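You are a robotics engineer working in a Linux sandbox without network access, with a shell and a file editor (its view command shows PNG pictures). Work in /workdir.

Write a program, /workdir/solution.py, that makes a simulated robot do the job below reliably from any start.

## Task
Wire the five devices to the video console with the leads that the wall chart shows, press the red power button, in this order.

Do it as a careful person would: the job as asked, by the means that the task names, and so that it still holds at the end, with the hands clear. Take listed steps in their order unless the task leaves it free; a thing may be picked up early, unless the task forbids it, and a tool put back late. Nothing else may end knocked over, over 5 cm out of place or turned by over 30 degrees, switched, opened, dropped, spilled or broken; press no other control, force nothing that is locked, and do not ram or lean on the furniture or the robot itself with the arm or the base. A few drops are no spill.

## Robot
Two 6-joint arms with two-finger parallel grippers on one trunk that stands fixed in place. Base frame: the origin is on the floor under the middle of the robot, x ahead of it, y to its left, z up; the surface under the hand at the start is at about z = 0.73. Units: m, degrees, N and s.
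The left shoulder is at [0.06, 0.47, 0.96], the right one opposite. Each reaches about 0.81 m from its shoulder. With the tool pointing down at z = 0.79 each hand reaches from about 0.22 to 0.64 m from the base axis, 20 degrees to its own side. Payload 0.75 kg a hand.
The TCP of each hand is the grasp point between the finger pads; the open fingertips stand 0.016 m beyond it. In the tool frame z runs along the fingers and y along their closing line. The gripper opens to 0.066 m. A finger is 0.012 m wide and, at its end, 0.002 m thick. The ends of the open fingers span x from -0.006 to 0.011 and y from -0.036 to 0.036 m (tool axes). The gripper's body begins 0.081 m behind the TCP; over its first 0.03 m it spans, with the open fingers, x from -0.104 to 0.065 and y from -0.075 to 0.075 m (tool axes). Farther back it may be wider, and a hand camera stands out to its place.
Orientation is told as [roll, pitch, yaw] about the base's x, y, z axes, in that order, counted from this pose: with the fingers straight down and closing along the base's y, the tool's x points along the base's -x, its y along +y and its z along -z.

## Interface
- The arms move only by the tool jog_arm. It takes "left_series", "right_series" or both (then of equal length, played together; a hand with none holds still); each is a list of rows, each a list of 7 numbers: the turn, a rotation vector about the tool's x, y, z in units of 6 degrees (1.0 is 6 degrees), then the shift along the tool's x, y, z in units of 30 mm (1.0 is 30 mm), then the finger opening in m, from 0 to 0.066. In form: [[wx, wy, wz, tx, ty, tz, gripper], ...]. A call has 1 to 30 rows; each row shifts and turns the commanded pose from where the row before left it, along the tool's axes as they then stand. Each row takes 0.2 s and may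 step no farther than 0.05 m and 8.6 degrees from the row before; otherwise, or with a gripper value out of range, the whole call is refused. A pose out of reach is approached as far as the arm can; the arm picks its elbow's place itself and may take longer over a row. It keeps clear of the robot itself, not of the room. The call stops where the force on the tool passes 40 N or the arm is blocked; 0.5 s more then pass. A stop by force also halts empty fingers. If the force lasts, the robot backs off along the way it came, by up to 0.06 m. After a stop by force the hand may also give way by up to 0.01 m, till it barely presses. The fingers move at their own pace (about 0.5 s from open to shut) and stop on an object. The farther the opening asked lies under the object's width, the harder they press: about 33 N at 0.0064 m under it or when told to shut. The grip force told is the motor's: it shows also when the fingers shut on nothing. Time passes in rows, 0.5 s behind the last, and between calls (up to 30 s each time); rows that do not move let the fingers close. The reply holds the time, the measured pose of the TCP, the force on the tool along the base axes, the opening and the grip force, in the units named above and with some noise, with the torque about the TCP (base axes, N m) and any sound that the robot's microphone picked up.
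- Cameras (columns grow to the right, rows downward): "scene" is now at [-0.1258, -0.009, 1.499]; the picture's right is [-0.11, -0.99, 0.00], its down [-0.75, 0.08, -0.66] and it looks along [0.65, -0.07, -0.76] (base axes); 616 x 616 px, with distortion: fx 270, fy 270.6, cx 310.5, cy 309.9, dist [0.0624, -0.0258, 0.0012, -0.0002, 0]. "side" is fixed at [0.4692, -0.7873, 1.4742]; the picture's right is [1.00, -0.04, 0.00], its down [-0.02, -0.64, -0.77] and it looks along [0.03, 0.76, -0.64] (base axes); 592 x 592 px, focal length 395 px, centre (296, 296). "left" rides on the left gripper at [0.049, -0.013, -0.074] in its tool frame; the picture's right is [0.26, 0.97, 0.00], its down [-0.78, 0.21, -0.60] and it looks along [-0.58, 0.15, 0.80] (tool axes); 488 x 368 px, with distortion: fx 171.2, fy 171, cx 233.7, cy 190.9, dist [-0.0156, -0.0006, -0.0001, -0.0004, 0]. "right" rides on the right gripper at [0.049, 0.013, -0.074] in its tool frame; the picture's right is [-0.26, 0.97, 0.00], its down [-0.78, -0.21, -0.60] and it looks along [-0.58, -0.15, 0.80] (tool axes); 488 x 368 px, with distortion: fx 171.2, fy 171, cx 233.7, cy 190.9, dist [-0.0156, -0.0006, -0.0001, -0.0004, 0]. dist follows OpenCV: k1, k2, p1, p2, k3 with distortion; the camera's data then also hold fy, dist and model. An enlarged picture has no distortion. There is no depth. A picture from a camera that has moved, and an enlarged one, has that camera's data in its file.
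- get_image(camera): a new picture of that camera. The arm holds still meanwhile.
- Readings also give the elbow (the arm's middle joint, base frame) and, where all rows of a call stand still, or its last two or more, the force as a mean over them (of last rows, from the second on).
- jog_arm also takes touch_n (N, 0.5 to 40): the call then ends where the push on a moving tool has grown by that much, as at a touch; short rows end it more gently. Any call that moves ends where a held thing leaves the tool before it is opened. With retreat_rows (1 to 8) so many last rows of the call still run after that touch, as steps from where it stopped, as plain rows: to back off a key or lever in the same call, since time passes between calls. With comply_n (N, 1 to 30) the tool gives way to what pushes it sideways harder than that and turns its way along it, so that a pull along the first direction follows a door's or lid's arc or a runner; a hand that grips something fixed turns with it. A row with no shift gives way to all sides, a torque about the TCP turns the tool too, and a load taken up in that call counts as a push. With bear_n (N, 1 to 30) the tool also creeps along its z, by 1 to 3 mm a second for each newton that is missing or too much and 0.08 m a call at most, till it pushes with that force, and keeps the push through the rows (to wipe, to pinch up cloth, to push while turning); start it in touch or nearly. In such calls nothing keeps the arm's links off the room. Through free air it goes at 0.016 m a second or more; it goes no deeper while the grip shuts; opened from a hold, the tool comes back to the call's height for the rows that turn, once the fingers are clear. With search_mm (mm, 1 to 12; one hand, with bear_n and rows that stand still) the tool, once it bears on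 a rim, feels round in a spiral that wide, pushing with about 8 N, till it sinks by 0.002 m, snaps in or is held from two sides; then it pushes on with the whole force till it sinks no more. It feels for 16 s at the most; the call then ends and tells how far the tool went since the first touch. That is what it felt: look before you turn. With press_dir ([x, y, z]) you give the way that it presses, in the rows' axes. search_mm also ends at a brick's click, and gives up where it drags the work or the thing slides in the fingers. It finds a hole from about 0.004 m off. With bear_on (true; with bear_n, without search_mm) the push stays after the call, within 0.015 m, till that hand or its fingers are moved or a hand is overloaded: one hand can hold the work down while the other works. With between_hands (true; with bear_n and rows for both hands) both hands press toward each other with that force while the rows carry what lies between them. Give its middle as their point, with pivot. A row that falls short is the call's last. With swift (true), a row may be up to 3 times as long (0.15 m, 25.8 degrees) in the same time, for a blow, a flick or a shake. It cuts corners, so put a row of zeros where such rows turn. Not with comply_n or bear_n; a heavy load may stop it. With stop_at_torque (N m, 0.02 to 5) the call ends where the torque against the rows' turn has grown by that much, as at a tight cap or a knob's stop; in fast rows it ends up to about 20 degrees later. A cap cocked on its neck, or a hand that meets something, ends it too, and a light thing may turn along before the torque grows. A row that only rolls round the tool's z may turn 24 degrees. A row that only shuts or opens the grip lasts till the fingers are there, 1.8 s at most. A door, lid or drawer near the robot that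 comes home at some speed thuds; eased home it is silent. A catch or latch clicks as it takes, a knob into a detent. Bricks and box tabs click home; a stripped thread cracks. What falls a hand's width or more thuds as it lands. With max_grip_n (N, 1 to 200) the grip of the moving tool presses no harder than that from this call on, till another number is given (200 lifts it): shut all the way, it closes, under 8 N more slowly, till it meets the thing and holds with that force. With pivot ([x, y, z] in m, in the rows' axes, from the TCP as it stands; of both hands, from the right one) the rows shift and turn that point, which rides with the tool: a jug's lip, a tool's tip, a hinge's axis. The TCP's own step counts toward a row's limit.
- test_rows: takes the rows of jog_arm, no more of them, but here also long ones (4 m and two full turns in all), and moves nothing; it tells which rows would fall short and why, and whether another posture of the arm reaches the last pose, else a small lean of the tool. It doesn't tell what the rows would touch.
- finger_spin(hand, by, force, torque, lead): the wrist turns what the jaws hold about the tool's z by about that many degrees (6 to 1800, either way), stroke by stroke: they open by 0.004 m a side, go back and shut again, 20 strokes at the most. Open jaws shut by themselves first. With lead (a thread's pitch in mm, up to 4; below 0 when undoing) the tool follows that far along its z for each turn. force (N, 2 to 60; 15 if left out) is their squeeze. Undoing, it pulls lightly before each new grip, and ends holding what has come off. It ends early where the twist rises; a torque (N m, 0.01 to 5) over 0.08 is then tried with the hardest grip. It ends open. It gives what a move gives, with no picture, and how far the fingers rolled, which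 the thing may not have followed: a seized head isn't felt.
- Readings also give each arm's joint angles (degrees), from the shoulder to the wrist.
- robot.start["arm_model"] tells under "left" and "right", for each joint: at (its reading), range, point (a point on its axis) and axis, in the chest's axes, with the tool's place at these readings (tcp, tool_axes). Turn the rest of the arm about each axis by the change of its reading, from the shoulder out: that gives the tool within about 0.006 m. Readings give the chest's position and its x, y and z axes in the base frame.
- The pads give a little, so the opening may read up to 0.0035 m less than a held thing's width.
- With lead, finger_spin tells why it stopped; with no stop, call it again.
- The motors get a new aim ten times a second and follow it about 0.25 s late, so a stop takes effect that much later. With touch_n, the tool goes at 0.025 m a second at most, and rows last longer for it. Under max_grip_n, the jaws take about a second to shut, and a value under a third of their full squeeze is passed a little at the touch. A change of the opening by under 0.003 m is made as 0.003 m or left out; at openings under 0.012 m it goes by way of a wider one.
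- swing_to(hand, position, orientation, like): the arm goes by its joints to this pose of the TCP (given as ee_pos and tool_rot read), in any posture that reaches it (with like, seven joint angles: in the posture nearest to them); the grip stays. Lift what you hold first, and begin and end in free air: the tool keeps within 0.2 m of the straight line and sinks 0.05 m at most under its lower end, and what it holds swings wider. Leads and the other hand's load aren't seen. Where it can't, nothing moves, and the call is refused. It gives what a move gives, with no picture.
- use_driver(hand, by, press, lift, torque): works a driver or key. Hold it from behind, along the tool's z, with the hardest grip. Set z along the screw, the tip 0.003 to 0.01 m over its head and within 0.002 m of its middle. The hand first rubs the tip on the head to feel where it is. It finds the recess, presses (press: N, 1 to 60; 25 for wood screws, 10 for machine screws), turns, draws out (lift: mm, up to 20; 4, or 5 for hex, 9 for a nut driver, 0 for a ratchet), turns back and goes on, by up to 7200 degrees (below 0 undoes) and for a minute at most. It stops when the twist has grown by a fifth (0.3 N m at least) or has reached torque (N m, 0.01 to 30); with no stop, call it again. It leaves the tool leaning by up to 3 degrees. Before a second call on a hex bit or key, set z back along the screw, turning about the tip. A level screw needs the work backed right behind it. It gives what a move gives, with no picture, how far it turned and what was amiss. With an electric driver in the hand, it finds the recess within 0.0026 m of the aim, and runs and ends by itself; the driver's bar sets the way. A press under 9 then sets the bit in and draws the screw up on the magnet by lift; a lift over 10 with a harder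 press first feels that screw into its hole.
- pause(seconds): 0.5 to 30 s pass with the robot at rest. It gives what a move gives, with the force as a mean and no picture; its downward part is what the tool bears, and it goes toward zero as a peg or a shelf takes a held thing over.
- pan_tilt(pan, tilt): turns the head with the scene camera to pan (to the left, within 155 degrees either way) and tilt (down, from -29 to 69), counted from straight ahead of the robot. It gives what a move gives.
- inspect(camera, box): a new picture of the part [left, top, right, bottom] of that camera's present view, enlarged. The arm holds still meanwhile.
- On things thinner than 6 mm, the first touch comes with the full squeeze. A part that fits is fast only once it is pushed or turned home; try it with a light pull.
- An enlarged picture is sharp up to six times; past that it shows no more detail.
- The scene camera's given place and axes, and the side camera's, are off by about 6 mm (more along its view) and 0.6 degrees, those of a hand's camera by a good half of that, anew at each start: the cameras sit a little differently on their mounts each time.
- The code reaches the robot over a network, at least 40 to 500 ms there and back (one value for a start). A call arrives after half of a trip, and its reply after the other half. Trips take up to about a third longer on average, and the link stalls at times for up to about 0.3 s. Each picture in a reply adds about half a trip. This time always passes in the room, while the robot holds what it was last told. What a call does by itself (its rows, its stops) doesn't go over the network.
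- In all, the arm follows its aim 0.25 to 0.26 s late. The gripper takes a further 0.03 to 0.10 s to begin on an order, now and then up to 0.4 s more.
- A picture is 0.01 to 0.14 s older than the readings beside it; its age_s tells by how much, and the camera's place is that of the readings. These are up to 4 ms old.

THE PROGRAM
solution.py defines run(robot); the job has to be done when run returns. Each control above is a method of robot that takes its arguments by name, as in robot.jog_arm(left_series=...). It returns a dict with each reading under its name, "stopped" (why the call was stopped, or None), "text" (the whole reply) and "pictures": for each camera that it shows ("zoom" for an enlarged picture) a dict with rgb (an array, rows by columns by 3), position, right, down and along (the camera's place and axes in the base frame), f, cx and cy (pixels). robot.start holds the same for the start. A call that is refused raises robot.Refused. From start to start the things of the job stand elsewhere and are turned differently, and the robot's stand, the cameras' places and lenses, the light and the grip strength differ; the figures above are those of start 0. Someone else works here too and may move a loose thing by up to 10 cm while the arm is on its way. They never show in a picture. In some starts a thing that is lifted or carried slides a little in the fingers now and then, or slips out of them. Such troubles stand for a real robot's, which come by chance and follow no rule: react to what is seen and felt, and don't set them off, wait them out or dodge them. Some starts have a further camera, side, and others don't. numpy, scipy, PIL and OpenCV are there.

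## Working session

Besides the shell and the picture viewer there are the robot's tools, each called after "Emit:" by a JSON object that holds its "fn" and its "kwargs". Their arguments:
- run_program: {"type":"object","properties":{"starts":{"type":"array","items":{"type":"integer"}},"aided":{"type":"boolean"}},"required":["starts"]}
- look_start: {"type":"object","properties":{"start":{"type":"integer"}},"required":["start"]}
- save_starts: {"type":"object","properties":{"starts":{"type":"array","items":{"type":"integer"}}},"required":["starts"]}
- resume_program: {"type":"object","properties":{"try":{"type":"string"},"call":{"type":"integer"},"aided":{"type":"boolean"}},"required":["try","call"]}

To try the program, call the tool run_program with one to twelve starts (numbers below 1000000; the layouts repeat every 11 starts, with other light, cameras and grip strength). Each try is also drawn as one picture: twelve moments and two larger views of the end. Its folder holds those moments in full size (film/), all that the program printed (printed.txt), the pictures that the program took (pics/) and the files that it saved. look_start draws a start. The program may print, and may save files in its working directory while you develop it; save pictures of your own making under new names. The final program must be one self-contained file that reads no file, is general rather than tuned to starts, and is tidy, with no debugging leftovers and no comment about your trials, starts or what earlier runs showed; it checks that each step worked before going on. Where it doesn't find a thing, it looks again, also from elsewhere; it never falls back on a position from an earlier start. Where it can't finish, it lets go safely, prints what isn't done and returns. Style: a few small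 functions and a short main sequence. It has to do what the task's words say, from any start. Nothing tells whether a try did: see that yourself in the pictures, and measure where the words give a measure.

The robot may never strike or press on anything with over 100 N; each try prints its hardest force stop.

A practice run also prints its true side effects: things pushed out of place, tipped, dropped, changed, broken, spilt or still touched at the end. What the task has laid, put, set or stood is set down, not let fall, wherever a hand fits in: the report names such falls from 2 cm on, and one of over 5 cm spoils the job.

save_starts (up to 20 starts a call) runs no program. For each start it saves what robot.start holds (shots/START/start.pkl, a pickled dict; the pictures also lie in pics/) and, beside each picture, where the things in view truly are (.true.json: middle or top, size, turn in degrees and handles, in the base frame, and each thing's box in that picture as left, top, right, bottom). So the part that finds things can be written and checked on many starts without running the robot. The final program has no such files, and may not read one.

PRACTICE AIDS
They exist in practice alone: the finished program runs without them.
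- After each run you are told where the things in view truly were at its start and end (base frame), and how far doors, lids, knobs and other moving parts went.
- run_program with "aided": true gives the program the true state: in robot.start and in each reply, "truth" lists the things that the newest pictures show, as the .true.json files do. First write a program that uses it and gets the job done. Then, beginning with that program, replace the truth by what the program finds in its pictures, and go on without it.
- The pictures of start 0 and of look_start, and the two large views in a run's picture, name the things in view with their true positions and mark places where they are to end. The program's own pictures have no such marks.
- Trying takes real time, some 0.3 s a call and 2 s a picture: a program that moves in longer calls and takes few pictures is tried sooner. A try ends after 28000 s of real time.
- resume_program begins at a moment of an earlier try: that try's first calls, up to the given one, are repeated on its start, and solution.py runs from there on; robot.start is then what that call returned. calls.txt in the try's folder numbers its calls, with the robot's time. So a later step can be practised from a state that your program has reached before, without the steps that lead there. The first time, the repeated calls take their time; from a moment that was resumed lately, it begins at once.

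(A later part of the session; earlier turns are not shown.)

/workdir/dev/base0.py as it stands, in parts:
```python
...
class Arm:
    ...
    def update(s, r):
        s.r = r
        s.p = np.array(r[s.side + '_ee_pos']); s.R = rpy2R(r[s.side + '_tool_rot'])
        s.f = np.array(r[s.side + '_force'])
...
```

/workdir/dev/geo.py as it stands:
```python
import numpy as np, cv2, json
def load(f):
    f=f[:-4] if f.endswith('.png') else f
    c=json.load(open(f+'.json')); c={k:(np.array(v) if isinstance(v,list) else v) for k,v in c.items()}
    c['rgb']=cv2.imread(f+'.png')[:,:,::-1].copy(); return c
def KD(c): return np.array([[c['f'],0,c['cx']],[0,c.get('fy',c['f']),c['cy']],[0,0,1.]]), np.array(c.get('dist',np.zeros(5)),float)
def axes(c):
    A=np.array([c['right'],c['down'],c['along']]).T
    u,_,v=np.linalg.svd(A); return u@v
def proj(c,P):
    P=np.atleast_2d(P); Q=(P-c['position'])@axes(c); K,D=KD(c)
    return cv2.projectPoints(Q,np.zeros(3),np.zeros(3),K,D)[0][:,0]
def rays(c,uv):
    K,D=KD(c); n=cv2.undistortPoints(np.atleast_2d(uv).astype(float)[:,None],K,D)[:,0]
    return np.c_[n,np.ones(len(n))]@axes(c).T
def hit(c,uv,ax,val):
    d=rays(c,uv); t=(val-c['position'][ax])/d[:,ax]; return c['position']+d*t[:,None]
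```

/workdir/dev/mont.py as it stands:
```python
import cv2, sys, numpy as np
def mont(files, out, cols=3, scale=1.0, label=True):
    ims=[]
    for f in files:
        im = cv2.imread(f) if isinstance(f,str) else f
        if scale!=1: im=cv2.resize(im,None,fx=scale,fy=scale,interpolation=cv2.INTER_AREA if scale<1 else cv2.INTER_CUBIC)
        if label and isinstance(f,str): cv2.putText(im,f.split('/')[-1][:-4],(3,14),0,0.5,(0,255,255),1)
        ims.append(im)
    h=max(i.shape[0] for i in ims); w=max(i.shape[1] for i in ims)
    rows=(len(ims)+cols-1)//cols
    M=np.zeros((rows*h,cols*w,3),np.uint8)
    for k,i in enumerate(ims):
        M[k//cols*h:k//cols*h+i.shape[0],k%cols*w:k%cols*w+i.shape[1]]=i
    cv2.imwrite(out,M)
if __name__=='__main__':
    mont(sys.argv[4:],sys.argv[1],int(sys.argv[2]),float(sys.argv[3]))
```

Emit:
{"fn": "run_program", "kwargs": {"starts": [0]}}

```text
start 0: the program ran to its end; ended at 50 s after 52 calls; force stops 0; side effects: none; picture: runs/004_start0/film.png
truly, at the start (base frame, m): yellow lead middle [0.317, -0.094, 0.732]; yellow plug middle [0.415, -0.008, 0.736], turned -64.0 degrees; yellow plug middle [0.446, -0.073, 0.736], turned -64.0 degrees; red lead middle [0.35, 0.24, 0.732]; red plug middle [0.462, 0.307, 0.735], turned -75.0 degrees; red plug middle [0.48, 0.237, 0.735], turned -75.0 degrees; green lead middle [0.345, 0.039, 0.732]; green plug middle [0.437, 0.134, 0.736], turned -59.0 degrees; green plug middle [0.473, 0.072, 0.736], turned -59.0 degrees; blue lead middle [0.295, -0.353, 0.732]; blue plug middle [0.398, -0.274, 0.735], turned -68.0 degrees; blue plug middle [0.424, -0.34, 0.735], turned -68.0 degrees; white lead middle [0.289, -0.223, 0.732]; white plug middle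 [0.382, -0.133, 0.735], turned -62.0 degrees; white plug middle [0.416, -0.196, 0.735], turned -62.0 degrees; red power button middle [0.591, -0.063, 0.789], slid to -0.0 (shut 0.0, open 0.003)
truly, at the end (base frame, m): yellow lead middle [0.317, -0.094, 0.732]; yellow plug middle [0.415, -0.008, 0.736], turned -64.0 degrees; yellow plug middle [0.446, -0.073, 0.736], turned -64.0 degrees; red lead middle [0.35, 0.24, 0.732]; red plug middle [0.462, 0.307, 0.735], turned -75.0 degrees; red plug middle [0.48, 0.237, 0.735], turned -75.0 degrees; green lead middle [0.345, 0.039, 0.732]; green plug middle [0.437, 0.134, 0.736], turned -59.0 degrees; green plug middle [0.473, 0.072, 0.736], turned -59.0 degrees; blue lead middle [0.295, -0.353, 0.732]; blue plug middle [0.398, -0.274, 0.735], turned -68.0 degrees; blue plug middle [0.424, -0.34, 0.735], turned -68.0 degrees; white lead middle [0.289, -0.223, 0.732]; white plug middle [0.382, -0.133, 0.735], turned -62.0 degrees; white plug middle [0.416, -0.196, 0.735], turned -62.0 degrees; red power button middle [0.591, -0.063, 0.789], slid to -0.0 (shut 0.0, open 0.003)
truly, parts that move: red power button slides from 0 (shut) to 3 (open) mm: -0 at the start, -0 to -0 on the way, -0 at the end
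right cmd [ 0.3  -0.42  1.  ] [0. 0. 0.] got [ 0.3005 -0.4153  0.9988] [ 0.2  0.3 -0.1] F [1.1 0.  0.5] t 2.2 None []
left cmd [0.3 0.4 1. ] [0. 0. 0.] got [0.3013 0.3986 0.9956] [-0.7  0.4  0.1] F [ 1.6 -1.2  0.4] t 5.3 None []
left cmd [0.4  0.2  0.85] [  0. -30.   0.] got [0.3965 0.204  0.8501] [ -0.3 -29.4   0.3] F [-1.5  2.1 -0.1] t 9.7 None []
left cmd [0.47  0.237 0.785] [ 0.  0. 15.] got [0.4657 0.2359 0.7863] [-0.6  0.3 15.1] F [-1.6  0.1  0.4] t 12.0 None []
left cmd [0.46  0.14  0.785] [ 0.  0. 20.] got [0.4574 0.1393 0.7862] [ 0.   0.7 19.8] F [-2.6  1.2  0.2] t 13.8 None []
left cmd [0.44  0.12  0.785] [  0. -30. -60.] got [0.4356 0.1159 0.7785] [ -0.8 -29.2 -59.7] F [ 1.8 -1.1 -2. ] t 17.9 None []
left cmd [0.46  0.27  0.785] [  0. -30. -75.] got [0.4574 0.2653 0.7805] [ -1.6 -30.3 -73.8] F [ 1.1  0.1 -0.9] t 20.1 None []
left cmd [0.47  0.08  0.785] [  0. -35.   0.] got [0.4703 0.0827 0.7872] [  0.  -34.9  -0.3] F [-1.7  1.6  0.4] t 23.9 None []
left cmd [0.4  0.06 0.85] [  0. -30.   0.] got [0.4024 0.0614 0.8424] [  0.4 -29.6  -0. ] F [ 0.3 -1.5 -0.8] t 25.9 None []
left cmd [0.3 0.4 1. ] [0. 0. 0.] got [0.2982 0.4004 0.9963] [-0.7  0.3 -0. ] F [ 0.  -0.8 -0.7] t 29.5 None []
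right cmd [ 0.4  -0.25  0.85] [  0. -30.   0.] got [ 0.3974 -0.255   0.8507] [  0.1 -29.5  -0.5] F [-0.3 -1.2  1.2] t 31.9 None []
right cmd [ 0.44  -0.196  0.785] [ 0.  0. 20.] got [ 0.4362 -0.1967  0.7851] [ 0.1 -0.2 20.3] F [-1.2 -1.2  0.9] t 34.2 None []
right cmd [ 0.46  -0.073  0.785] [ 0.  0. 20.] got [ 0.4578 -0.0749  0.786 ] [-0.   0.1 20.2] F [-2.5 -2.5  1. ] t 36.3 None []
right cmd [ 0.45  -0.11   0.785] [  0. -30. 100.] got [ 0.4481 -0.1081  0.78  ] [  0.6 -29.6  99.8] F [1.4 1.3 0.1] t 40.3 None []
right cmd [ 0.425 -0.23   0.785] [  0. -30. 110.] got [ 0.4236 -0.2275  0.7793] [  0.8 -30.2 109.3] F [ 2.3  0.5 -1. ] t 42.5 None []
right cmd [ 0.47  -0.06   0.785] [  0. -35.   0.] got [ 0.4703 -0.063   0.7857] [ -0.3 -35.    0.3] F [-1.1 -2.2  0.8] t 47.3 None []
right cmd [ 0.4  -0.08  0.85] [  0. -30.   0.] got [ 0.4031 -0.08    0.8437] [ -0.6 -30.    0.2] F [ 1.8  2.1 -1. ] t 49.4 None []
```

```bash
cd /workdir; P=runs/004_start0/pics; ls $P/*.png | xargs -n1 basename | tr '\n' ' '; python3 dev/mont.py tmp/b.png 4 1 $(ls $P/*zoom.png | tail -n 16)
```

```text
000_left.png 000_right.png 000_scene.png 000_side.png 005_scene.png 006_zoom.png 007_zoom.png 008_zoom.png 010_left.png 011_zoom.png 014_left.png 015_zoom.png 017_left.png 018_zoom.png 021_left.png 022_zoom.png 024_left.png 025_zoom.png 028_left.png 029_zoom.png 030_zoom.png 032_left.png 033_zoom.png 037_right.png 038_zoom.png 040_right.png 041_zoom.png 044_right.png 045_zoom.png 047_right.png 048_zoom.png 051_right.png 052_zoom.png 054_right.png 055_zoom.png 057_zoom.png 059_right.png 060_zoom.png 
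```

View /workdir/tmp/b.png

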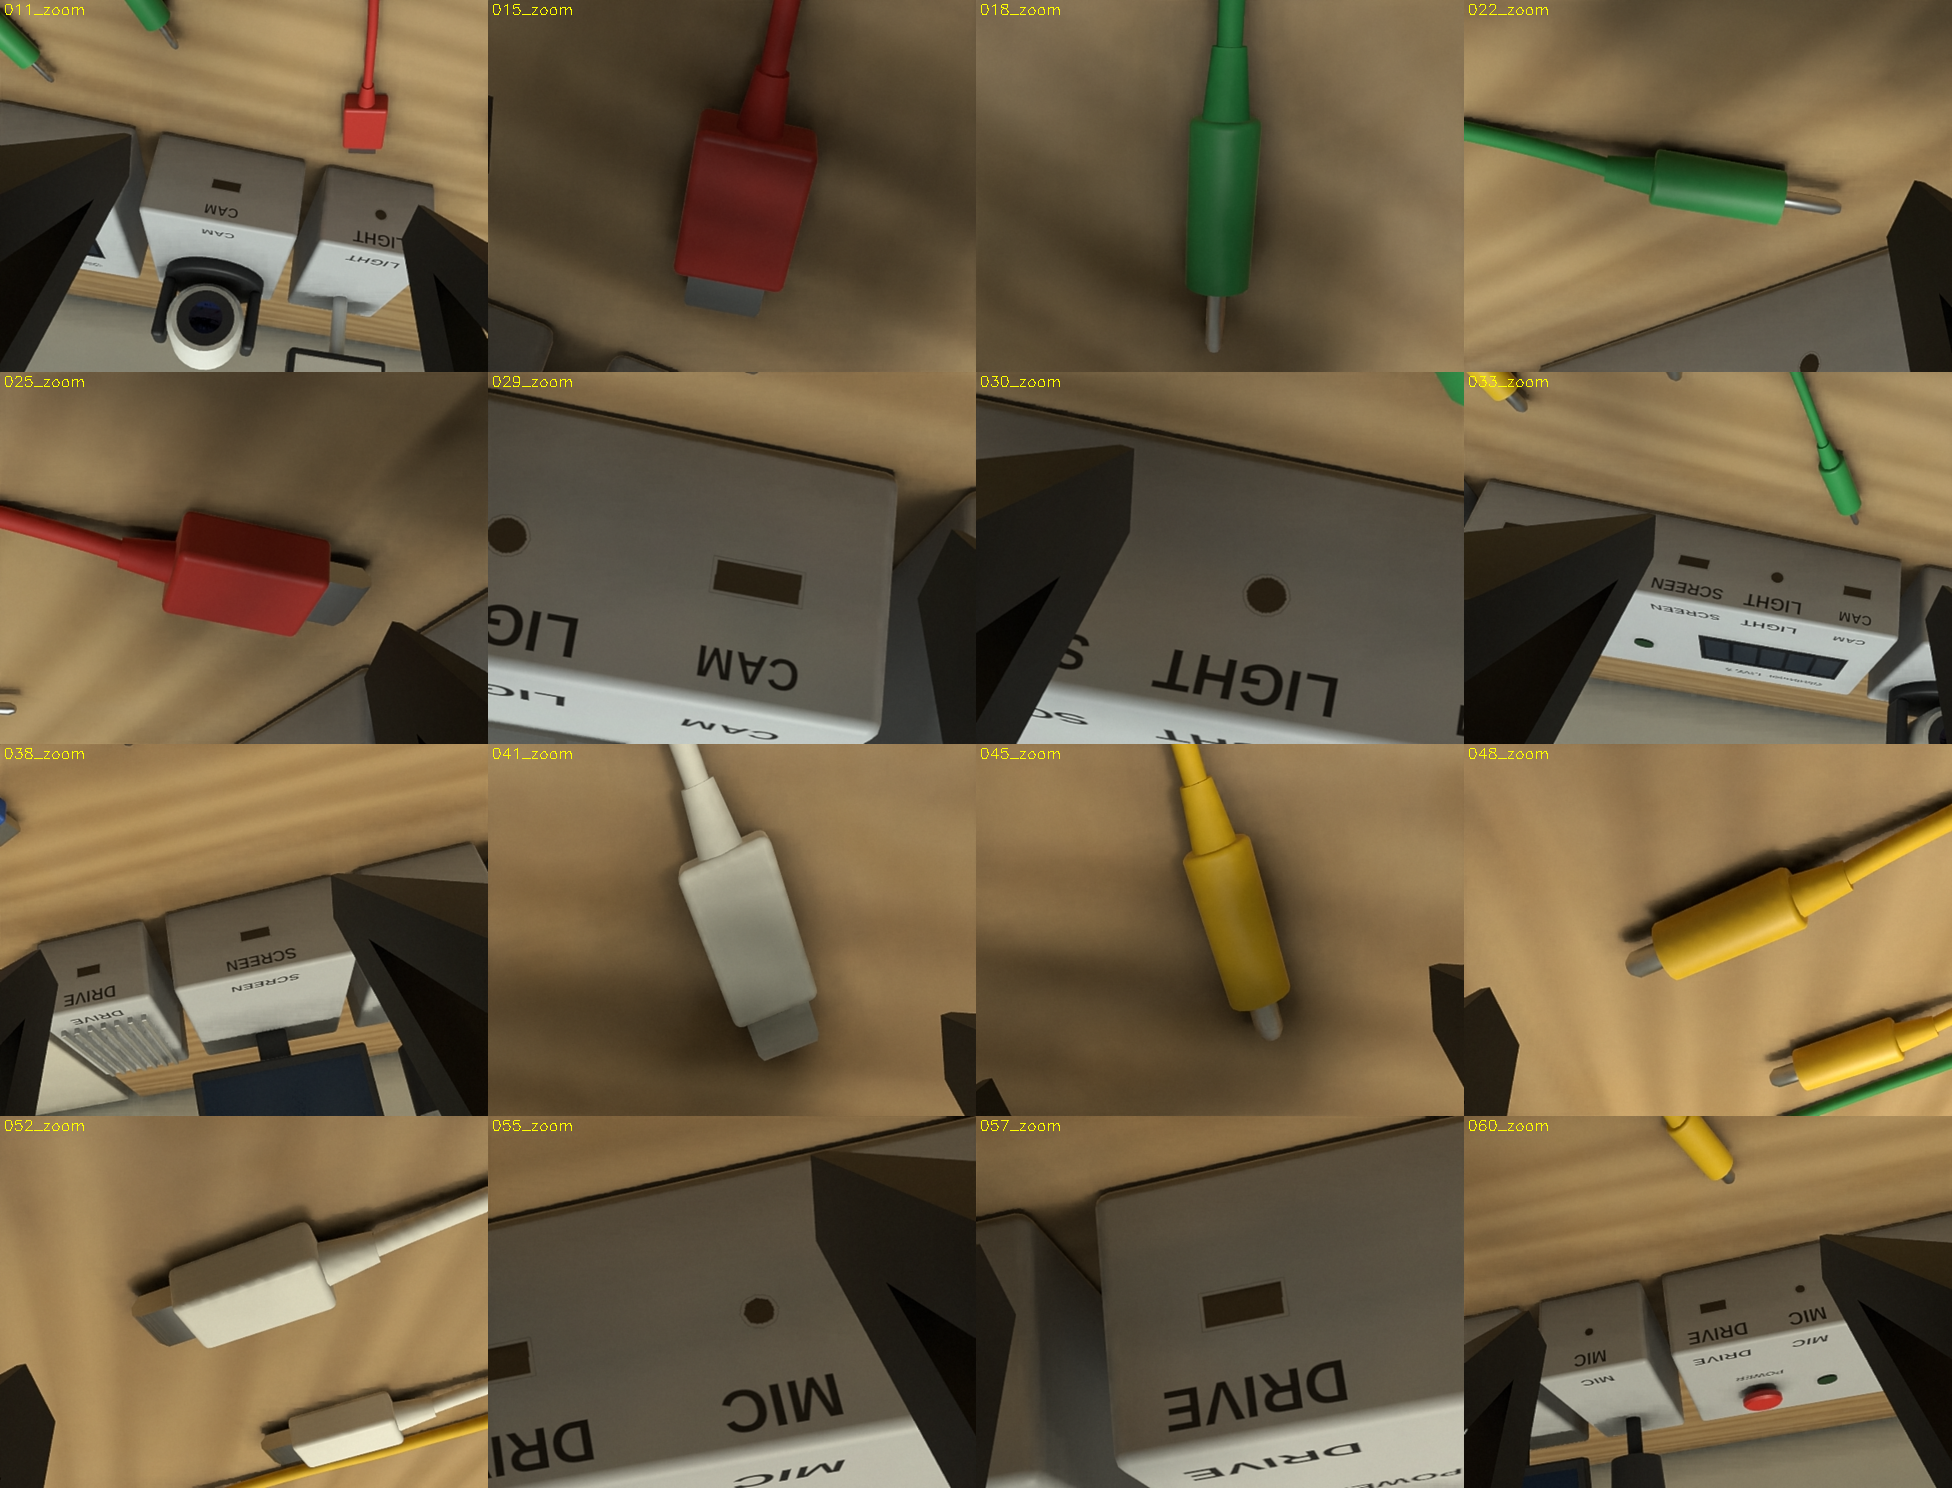

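```bash
cd /workdir; cat > dev/m1.py <<'EOF'
import sys; sys.path.insert(0,'dev')
from geo import *
from scipy.optimize import least_squares
from scipy.spatial.transform import Rotation as Rot
np.set_printoptions(precision=4,suppress=True,linewidth=150)
P='runs/004_start0/pics/'
Z=[load(P+f'00{i}_zoom') for i in (6,7,8)]
T=json.load(open('shots/0/pics/000_scene.true.json'))['things']
# body centroids by colour
obs=[]
for t in T:
    if 'plug' not in t['name'] and 'button' not in t['name']: continue
    for c in Z:
        uv=proj(c,t['centre'])[0]
        if not(40<uv[0]<576 and 40<uv[1]<576): continue
        hsv=cv2.cvtColor(c['rgb'],cv2.COLOR_RGB2HSV).astype(int); H,S,V=hsv[...,0],hsv[...,1],hsv[...,2]
        n=t['name'].split()[0]
        m={'red':((H<8)|(H>170))&(S>120),'green':(H>45)&(H<85)&(S>90),'blue':(H>95)&(H<125)&(S>100),'yellow':(H>17)&(H<35)&(S>170),'white':(S<45)&(V>130)}[n].astype(np.uint8)
        m=cv2.morphologyEx(m,cv2.MORPH_OPEN,cv2.getStructuringElement(cv2.MORPH_ELLIPSE,(15,15)))
        k,l,st,ce=cv2.connectedComponentsWithStats(m)
        d=np.linalg.norm(ce[1:]-uv,axis=1); j=d.argmin()
        if d[j]<30: obs.append((c,np.array(t['centre']),ce[j+1],t)); 
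def cam(c,x):
    c=dict(c); R=Rot.from_rotvec(x[:3]).as_matrix()
    for k in('right','down','along'): c[k]=R@c[k]
    c['position']=c['position']+x[3:6]; return c
def res(x):
    r=[]
    for c,X,uv,t in obs:
        if 'yaw' in t:
            a=np.radians(t['yaw']+90); X=X+np.array([np.cos(a),np.sin(a),0])*(x[6] if 'green' not in t['name'] else x[7])
        r+=list(proj(cam(c,x),X)[0]-uv)
    return np.r_[r,x[3:6]/0.006*0.7]
s=least_squares(res,np.zeros(8)); print(np.degrees(s.x[:3]),s.x[3:],s.fun.round(1))
Z=[cam(c,s.x) for c in Z]
pickle=__import__('pickle'); pickle.dump(Z,open('tmp/Z.pkl','wb'))
def rect(c,o,u,v,w,h,s):
    g=np.mgrid[0:h,0:w]; X=np.array(o)+g[1][...,None]*np.array(u)*s+g[0][...,None]*np.array(v)*s
    uv=proj(c,X.reshape(-1,3)).reshape(h,w,2).astype(np.float32)
    return cv2.remap(c['rgb'],uv[...,0],uv[...,1],cv2.INTER_CUBIC)
for c in Z:
    pr=rect(c,[0.50,0.32,0.73],[0,-1,0],[1,0,0],1400,100,0.0005).astype(float)
    ok=(pr.sum(2)>0).all(0); g=np.median((pr[...,0]-pr[...,2])[:,ok],1); l=np.median(pr.sum(2)[:,ok],1)
    print('bottom x',0.5+0.0005*(np.argmin(np.diff(l))+.5))
out=[]
for c in Z:
    out.append(rect(c,[0.527,0.32,0.80],[0,-1,0],[0,0,-1],1800,200,0.0004))
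cv2.imwrite('tmp/a.png',np.vstack(out)[:,:,::-1])
EOF
python3 dev/m1.py
```

```text
[ 0.163  -0.6156 -0.4604] [ 0.0027 -0.0003 -0.0144  0.0009 -0.002 ] [-0.7 -2.6 -0.8 -2.   0.1  0.2  0.3  0.6  0.3 -0.9  0.4  0.4 -0.   0.1  0.5 -2.  -0.7 -0.6  0.3  2.   0.5  2.4  0.2  2.4 -0.3  0.   0.3 -0.  -1.7]
bottom x 0.52675
bottom x 0.52625
bottom x 0.52575
```

View /workdir/tmp/a.png

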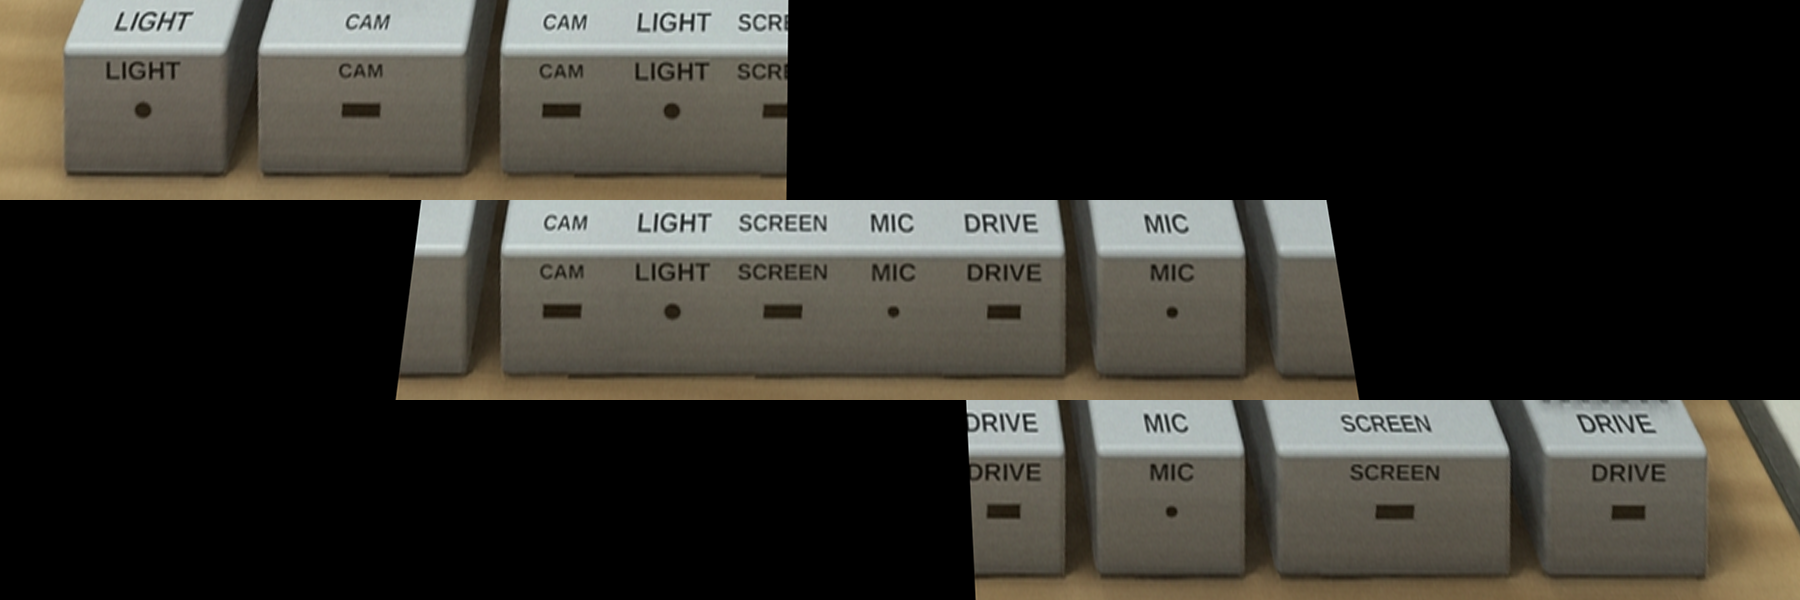

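```bash
cd /workdir; python3 - <<'EOF'
import cv2,numpy as np
P='runs/003_start0/pics/'
ims=[]
for f in ('004_left','006_left','017_left'):
    im=cv2.imread(P+f+'.png')[100:]; im=(255*(im/255.)**0.55).astype(np.uint8)
    im=cv2.resize(im,None,fx=2,fy=2,interpolation=cv2.INTER_CUBIC)
    ims.append(im)
im=cv2.imread('runs/004_start0/pics/054_right.png')[100:]; im=(255*(im/255.)**0.55).astype(np.uint8); ims.append(cv2.resize(im,None,fx=2,fy=2,interpolation=cv2.INTER_CUBIC))
cv2.imwrite('tmp/a.png',np.vstack([np.hstack(ims[:2]),np.hstack(ims[2:])]))
EOF
```

```text
(no output)
```

View /workdir/tmp/a.png

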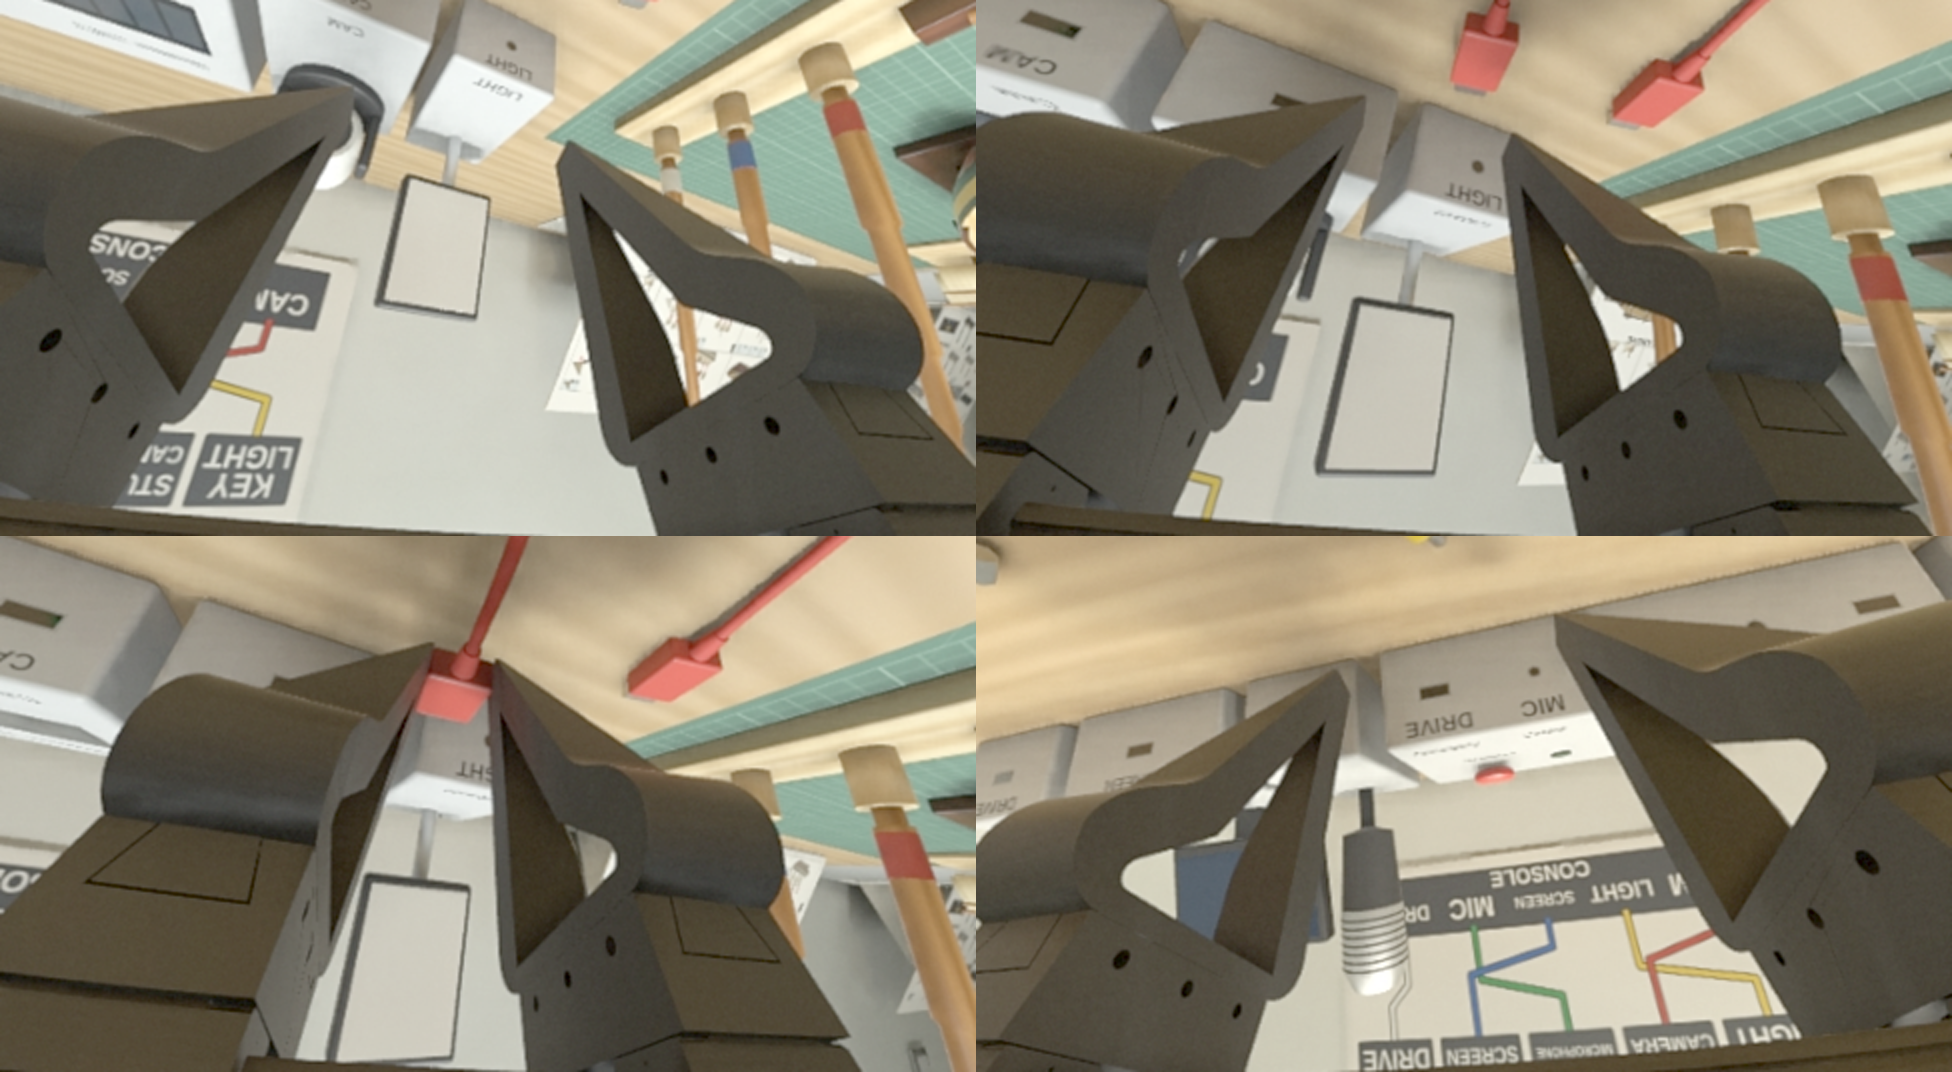

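```bash
cd /workdir; cat > dev/m2.py <<'EOF'
import sys; sys.path.insert(0,'dev')
from geo import *
import pickle
from scipy.optimize import least_squares
from scipy.spatial.transform import Rotation as Rot
np.set_printoptions(precision=4,suppress=True,linewidth=150)
R0=np.diag([-1.,1,-1])
Ms={}
for side in('left','right'):
    L=[]
    for s in range(11):
        st=pickle.load(open(f'shots/{s}/start.pkl','rb')); c=st['pictures'][side]
        R=Rot.from_euler('xyz',st[side+'_tool_rot'],degrees=True).as_matrix()@R0
        L.append(np.c_[R.T@axes(c),R.T@(c['position']-st[side+'_ee_pos'])])
        print(s,side,L[-1][:,3],L[-1][:,2],c['rgb'].shape,c['f'],c['cx'],c['cy'],c.get('dist'))
    Ms[side]=L[0]
for s in range(11):
    st=pickle.load(open(f'shots/{s}/start.pkl','rb')); c=st['pictures']['scene']; print(c['rgb'].shape,c['f'],c['cx'],c['cy'],c.get('dist'))
c=load('runs/003_start0/pics/004_left'); M=Ms['left']
c.update(right=M[:,0],down=M[:,1],along=M[:,2],position=M[:,3])
def px(u,v): return np.array([u%976/2,v%536/2+100])-0.25
obs={'A':[(-1,.066,(352,88)),(1,.066,(570,142)),(-1,.0448,(1365,97)),(1,.0448,(1512,134)),(-1,.0189,(433,642)),(1,.0189,(498,660))],
'B':[(-1,.066,(350,130)),(1,.066,(557,172)),(-1,.0448,(1362,128)),(1,.0448,(1503,163))],
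'C':[(-1,.066,(195,405)),(1,.066,(610,450)),(-1,.0448,(1230,415)),(1,.0448,(1535,445)),(1,.0189,(503,980))],
'bumpbase':[(1,.066,(920,375)),(1,.0448,(1838,378)),(1,.0189,(778,897)),(-1,.0189,(103,812))],
'bumptop':[(1,.066,(868,290)),(1,.0448,(1785,282)),(1,.0189,(735,790)),(-1,.0189,(178,678))],
'innerbump':[(1,.066,(803,372)),(1,.0448,(1708,362)),(1,.0189,(640,890)),(-1,.0189,(318,840)),(-1,.066,(47,265))],
'corner':[(1,.0448,(1917,500)),(1,.0189,(848,1040))],
'notch':[(1,.066,(715,255)),(1,.0448,(1620,243)),(1,.0189,(570,765)),(-1,.0189,(378,722)),(-1,.066,(205,155)),(-1,.0448,(1262,170))],
}
for k,o in obs.items():
    f=lambda x: np.concatenate([proj(c,[x[0],x[3]+sg*(w/2+x[1]),x[2]])[0]-px(*uv) for sg,w,uv in o]+[[(x[3]-y0)*wt]])
    y0,wt=(0,1) if k=='A' else (yA,1e4)
    s=least_squares(f,[0,0,-0.0,0]); print(k,s.x,s.fun.round(1))
    if k=='A': yA=s.x[3]
EOF
python3 dev/m2.py
```

```text
0 left [ 0.0486 -0.0125 -0.0738] [-0.5765  0.1512  0.803 ] (368, 488, 3) 171.2 233.7 190.9 [-0.0156 -0.0006 -0.0001 -0.0004  0.    ]
1 left [ 0.0481 -0.0128 -0.0736] [-0.5762  0.1546  0.8025] (368, 488, 3) 171.2 233.7 190.9 [-0.0156 -0.0006 -0.0001 -0.0004  0.    ]
2 left [ 0.049  -0.0126 -0.0736] [-0.5776  0.154   0.8016] (368, 488, 3) 171.2 233.7 190.9 [-0.0156 -0.0006 -0.0001 -0.0004  0.    ]
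3 left [ 0.0488 -0.0122 -0.0734] [-0.578   0.1521  0.8017] (368, 488, 3) 171.2 233.7 190.9 [-0.0156 -0.0006 -0.0001 -0.0004  0.    ]
4 left [ 0.0484 -0.0133 -0.0738] [-0.5757  0.1539  0.8031] (368, 488, 3) 171.2 233.7 190.9 [-0.0156 -0.0006 -0.0001 -0.0004  0.    ]
5 left [ 0.0481 -0.0135 -0.0734] [-0.5767  0.1533  0.8025] (368, 488, 3) 171.2 233.7 190.9 [-0.0156 -0.0006 -0.0001 -0.0004  0.    ]
6 left [ 0.0484 -0.0126 -0.0735] [-0.5755  0.154   0.8031] (368, 488, 3) 171.2 233.7 190.9 [-0.0156 -0.0006 -0.0001 -0.0004  0.    ]
7 left [ 0.0488 -0.0133 -0.0736] [-0.5768  0.1532  0.8024] (368, 488, 3) 171.2 233.7 190.9 [-0.0156 -0.0006 -0.0001 -0.0004  0.    ]
8 left [ 0.0488 -0.0123 -0.0736] [-0.5765  0.153   0.8026] (368, 488, 3) 171.2 233.7 190.9 [-0.0156 -0.0006 -0.0001 -0.0004  0.    ]
9 left [ 0.0481 -0.0125 -0.0738] [-0.5762  0.1536  0.8027] (368, 488, 3) 171.2 233.7 190.9 [-0.0156 -0.0006 -0.0001 -0.0004  0.    ]
10 left [ 0.0487 -0.0133 -0.0738] [-0.5753  0.1529  0.8035] (368, 488, 3) 171.2 233.7 190.9 [-0.0156 -0.0006 -0.0001 -0.0004  0.    ]
0 right [ 0.0483  0.0126 -0.0735] [-0.5755 -0.1532  0.8033] (368, 488, 3) 171.2 233.7 190.9 [-0.0156 -0.0006 -0.0001 -0.0004  0.    ]
1 right [ 0.0487  0.0128 -0.0737] [-0.5768 -0.1501  0.803 ] (368, 488, 3) 171.2 233.7 190.9 [-0.0156 -0.0006 -0.0001 -0.0004  0.    ]
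2 right [ 0.0483  0.0128 -0.0737] [-0.5781 -0.152   0.8017] (368, 488, 3) 171.2 233.7 190.9 [-0.0156 -0.0006 -0.0001 -0.0004  0.    ]
3 right [ 0.0482  0.0125 -0.0736] [-0.577  -0.1529  0.8023] (368, 488, 3) 171.2 233.7 190.9 [-0.0156 -0.0006 -0.0001 -0.0004  0.    ]
4 right [ 0.0486  0.013  -0.0737] [-0.5759 -0.1521  0.8032] (368, 488, 3) 171.2 233.7 190.9 [-0.0156 -0.0006 -0.0001 -0.0004  0.    ]
5 right [ 0.0489  0.013  -0.0734] [-0.5771 -0.1535  0.8021] (368, 488, 3) 171.2 233.7 190.9 [-0.0156 -0.0006 -0.0001 -0.0004  0.    ]
6 right [ 0.0487  0.0127 -0.0739] [-0.5752 -0.152   0.8037] (368, 488, 3) 171.2 233.7 190.9 [-0.0156 -0.0006 -0.0001 -0.0004  0.    ]
7 right [ 0.0485  0.0134 -0.074 ] [-0.5768 -0.1528  0.8025] (368, 488, 3) 171.2 233.7 190.9 [-0.0156 -0.0006 -0.0001 -0.0004  0.    ]
8 right [ 0.0483  0.0126 -0.0738] [-0.5767 -0.1531  0.8025] (368, 488, 3) 171.2 233.7 190.9 [-0.0156 -0.0006 -0.0001 -0.0004  0.    ]
9 right [ 0.0487  0.0128 -0.0735] [-0.576 -0.153  0.803] (368, 488, 3) 171.2 233.7 190.9 [-0.0156 -0.0006 -0.0001 -0.0004  0.    ]
10 right [ 0.0488  0.0134 -0.0734] [-0.5763 -0.1531  0.8028] (368, 488, 3) 171.2 233.7 190.9 [-0.0156 -0.0006 -0.0001 -0.0004  0.    ]
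(616, 616, 3) 270.0 310.5 309.9 [ 0.0624 -0.0258  0.0012 -0.0002  0.    ]
(616, 616, 3) 316.6 310.5 309.9 [ 0.0624 -0.0258  0.0012 -0.0002  0.    ]
(616, 616, 3) 290.0 310.5 309.9 [ 0.0624 -0.0258  0.0012 -0.0002  0.    ]
(616, 616, 3) 276.7 310.5 309.9 [ 0.0624 -0.0258  0.0012 -0.0002  0.    ]
(616, 616, 3) 261.7 310.5 309.9 [ 0.0624 -0.0258  0.0012 -0.0002  0.    ]
(616, 616, 3) 262.0 310.5 309.9 [ 0.0624 -0.0258  0.0012 -0.0002  0.    ]
(616, 616, 3) 308.1 310.5 309.9 [ 0.0624 -0.0258  0.0012 -0.0002  0.    ]
(616, 616, 3) 262.8 310.5 309.9 [ 0.0624 -0.0258  0.0012 -0.0002  0.    ]
(616, 616, 3) 267.6 310.5 309.9 [ 0.0624 -0.0258  0.0012 -0.0002  0.    ]
(616, 616, 3) 264.6 310.5 309.9 [ 0.0624 -0.0258  0.0012 -0.0002  0.    ]
(616, 616, 3) 299.4 310.5 309.9 [ 0.0624 -0.0258  0.0012 -0.0002  0.    ]
A [ 0.0049  0.0006  0.0203 -0.0017] [-0.1  0.2 -0.4 -0.6 -0.1  0.1  0.8 -0.4 -0.1  0.9 -0.1 -0.3 -0. ]
B [-0.0044 -0.0005  0.016  -0.0016] [-0.3 -2.8  0.  -0.3 -0.   2.3 -0.6  0.6  0.1]
C [-0.0299  0.0078 -0.0498 -0.0017] [-0.9  1.9 -1.3 -0.5  0.7  0.3  1.5  0.1  0.  -2.  -0. ]
bumpbase [ 0.0181  0.0259 -0.0549 -0.0017] [-0.1  4.6 -0.8 -0.6  0.2  2.6  0.8 -4.4 -0.1]
bumptop [ 0.022   0.0271 -0.0417 -0.0018] [-1.8 -2.6  1.2 -3.8  2.7  3.1  0.5  2.8 -1.1]
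innerbump [ 0.0165  0.0081 -0.0544 -0.0016] [-0.3  0.6  0.5  1.1 -1.  -1.3 -0.3  0.7 -0.2 -1.   0.6]
corner [-40934.6613  99768.5896 -20186.9501     -0.0017] [-23.3   1.   23.3  -1.    0. ]
notch [ 0.0169  0.0055 -0.0357 -0.0017] [-4.7 -0.4  2.9  0.   3.1 -0.3  1.9  1.8 -0.9 -0.8  0.2  0.2 -0.9]
```

```bash
cd /workdir; cat > dev/vis1.py <<'EOF'
import numpy as np, cv2
from scipy.spatial.transform import Rotation as Rot
def pose(R=np.eye(3), p=(0,0,0)):
    T=np.eye(4); T[:3,:3]=R; T[:3,3]=p; return T
def inv(T): return pose(T[:3,:3].T, -T[:3,:3].T@T[:3,3])
def apply(T,P): return np.asarray(P)@T[:3,:3].T+T[:3,3]
def twist(x): return pose(Rot.from_rotvec(x[3:]).as_matrix(), x[:3])
def untwist(T): return np.r_[T[:3,3],Rot.from_matrix(T[:3,:3]).as_rotvec()]
class View:
    def __init__(s,pic):
        s.rgb=np.asarray(pic['rgb'],np.float32)
        s.f=np.array([pic['f'],pic.get('fy',pic['f'])]); s.c=np.array([pic['cx'],pic['cy']])-0.5
        s.dist=np.array(pic.get('dist',np.zeros(5)),float)
        s.T=pose(Rot.from_matrix(np.array([pic['right'],pic['down'],pic['along']]).T).as_matrix(),pic['position'])
        s.size=np.array(s.rgb.shape[1::-1])
    def pix(s,Q):
        n=Q[...,:2]/np.maximum(Q[...,2:],1e-3)
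        if s.dist.any():
            k1,k2,p1,p2,k3=s.dist; x,y=n[...,0],n[...,1]; r=np.minimum(x*x+y*y,4); k=1+r*(k1+r*(k2+r*k3))
            n=np.stack([x*k+2*p1*x*y+p2*(r+2*x*x),y*k+p1*(r+2*y*y)+2*p2*x*y],-1)
        return n*s.f+s.c
def sample(img,uv):
    u=uv.reshape(-1,uv.shape[-2],2).astype(np.float32)
    return cv2.remap(img,u[...,0],u[...,1],cv2.INTER_LINEAR,borderMode=cv2.BORDER_REPLICATE).reshape(uv.shape[:-1]+img.shape[2:])
def unit(v): return v/np.maximum(np.linalg.norm(v,axis=-1,keepdims=True),1e-12)
EOF
python3 - <<'EOF'
import sys; sys.path.insert(0,'dev')
from geo import load
import cv2,numpy as np
out=[]
for f in ['runs/004_start0/pics/010_left','runs/004_start0/pics/028_left','runs/003_start0/pics/021_left','runs/004_start0/pics/059_right']:
    im=load(f)['rgb'].astype(np.float32); w=(im[...,0]-im[...,2])/(im.sum(2)+20)
    out.append(np.vstack([im.astype(np.uint8)[:,:,::-1],cv2.applyColorMap(np.clip((w+0.05)*700,0,255).astype(np.uint8),cv2.COLORMAP_JET)]))
cv2.imwrite('tmp/a.png',np.hstack(out))
EOF
```

```text
(no output)
```

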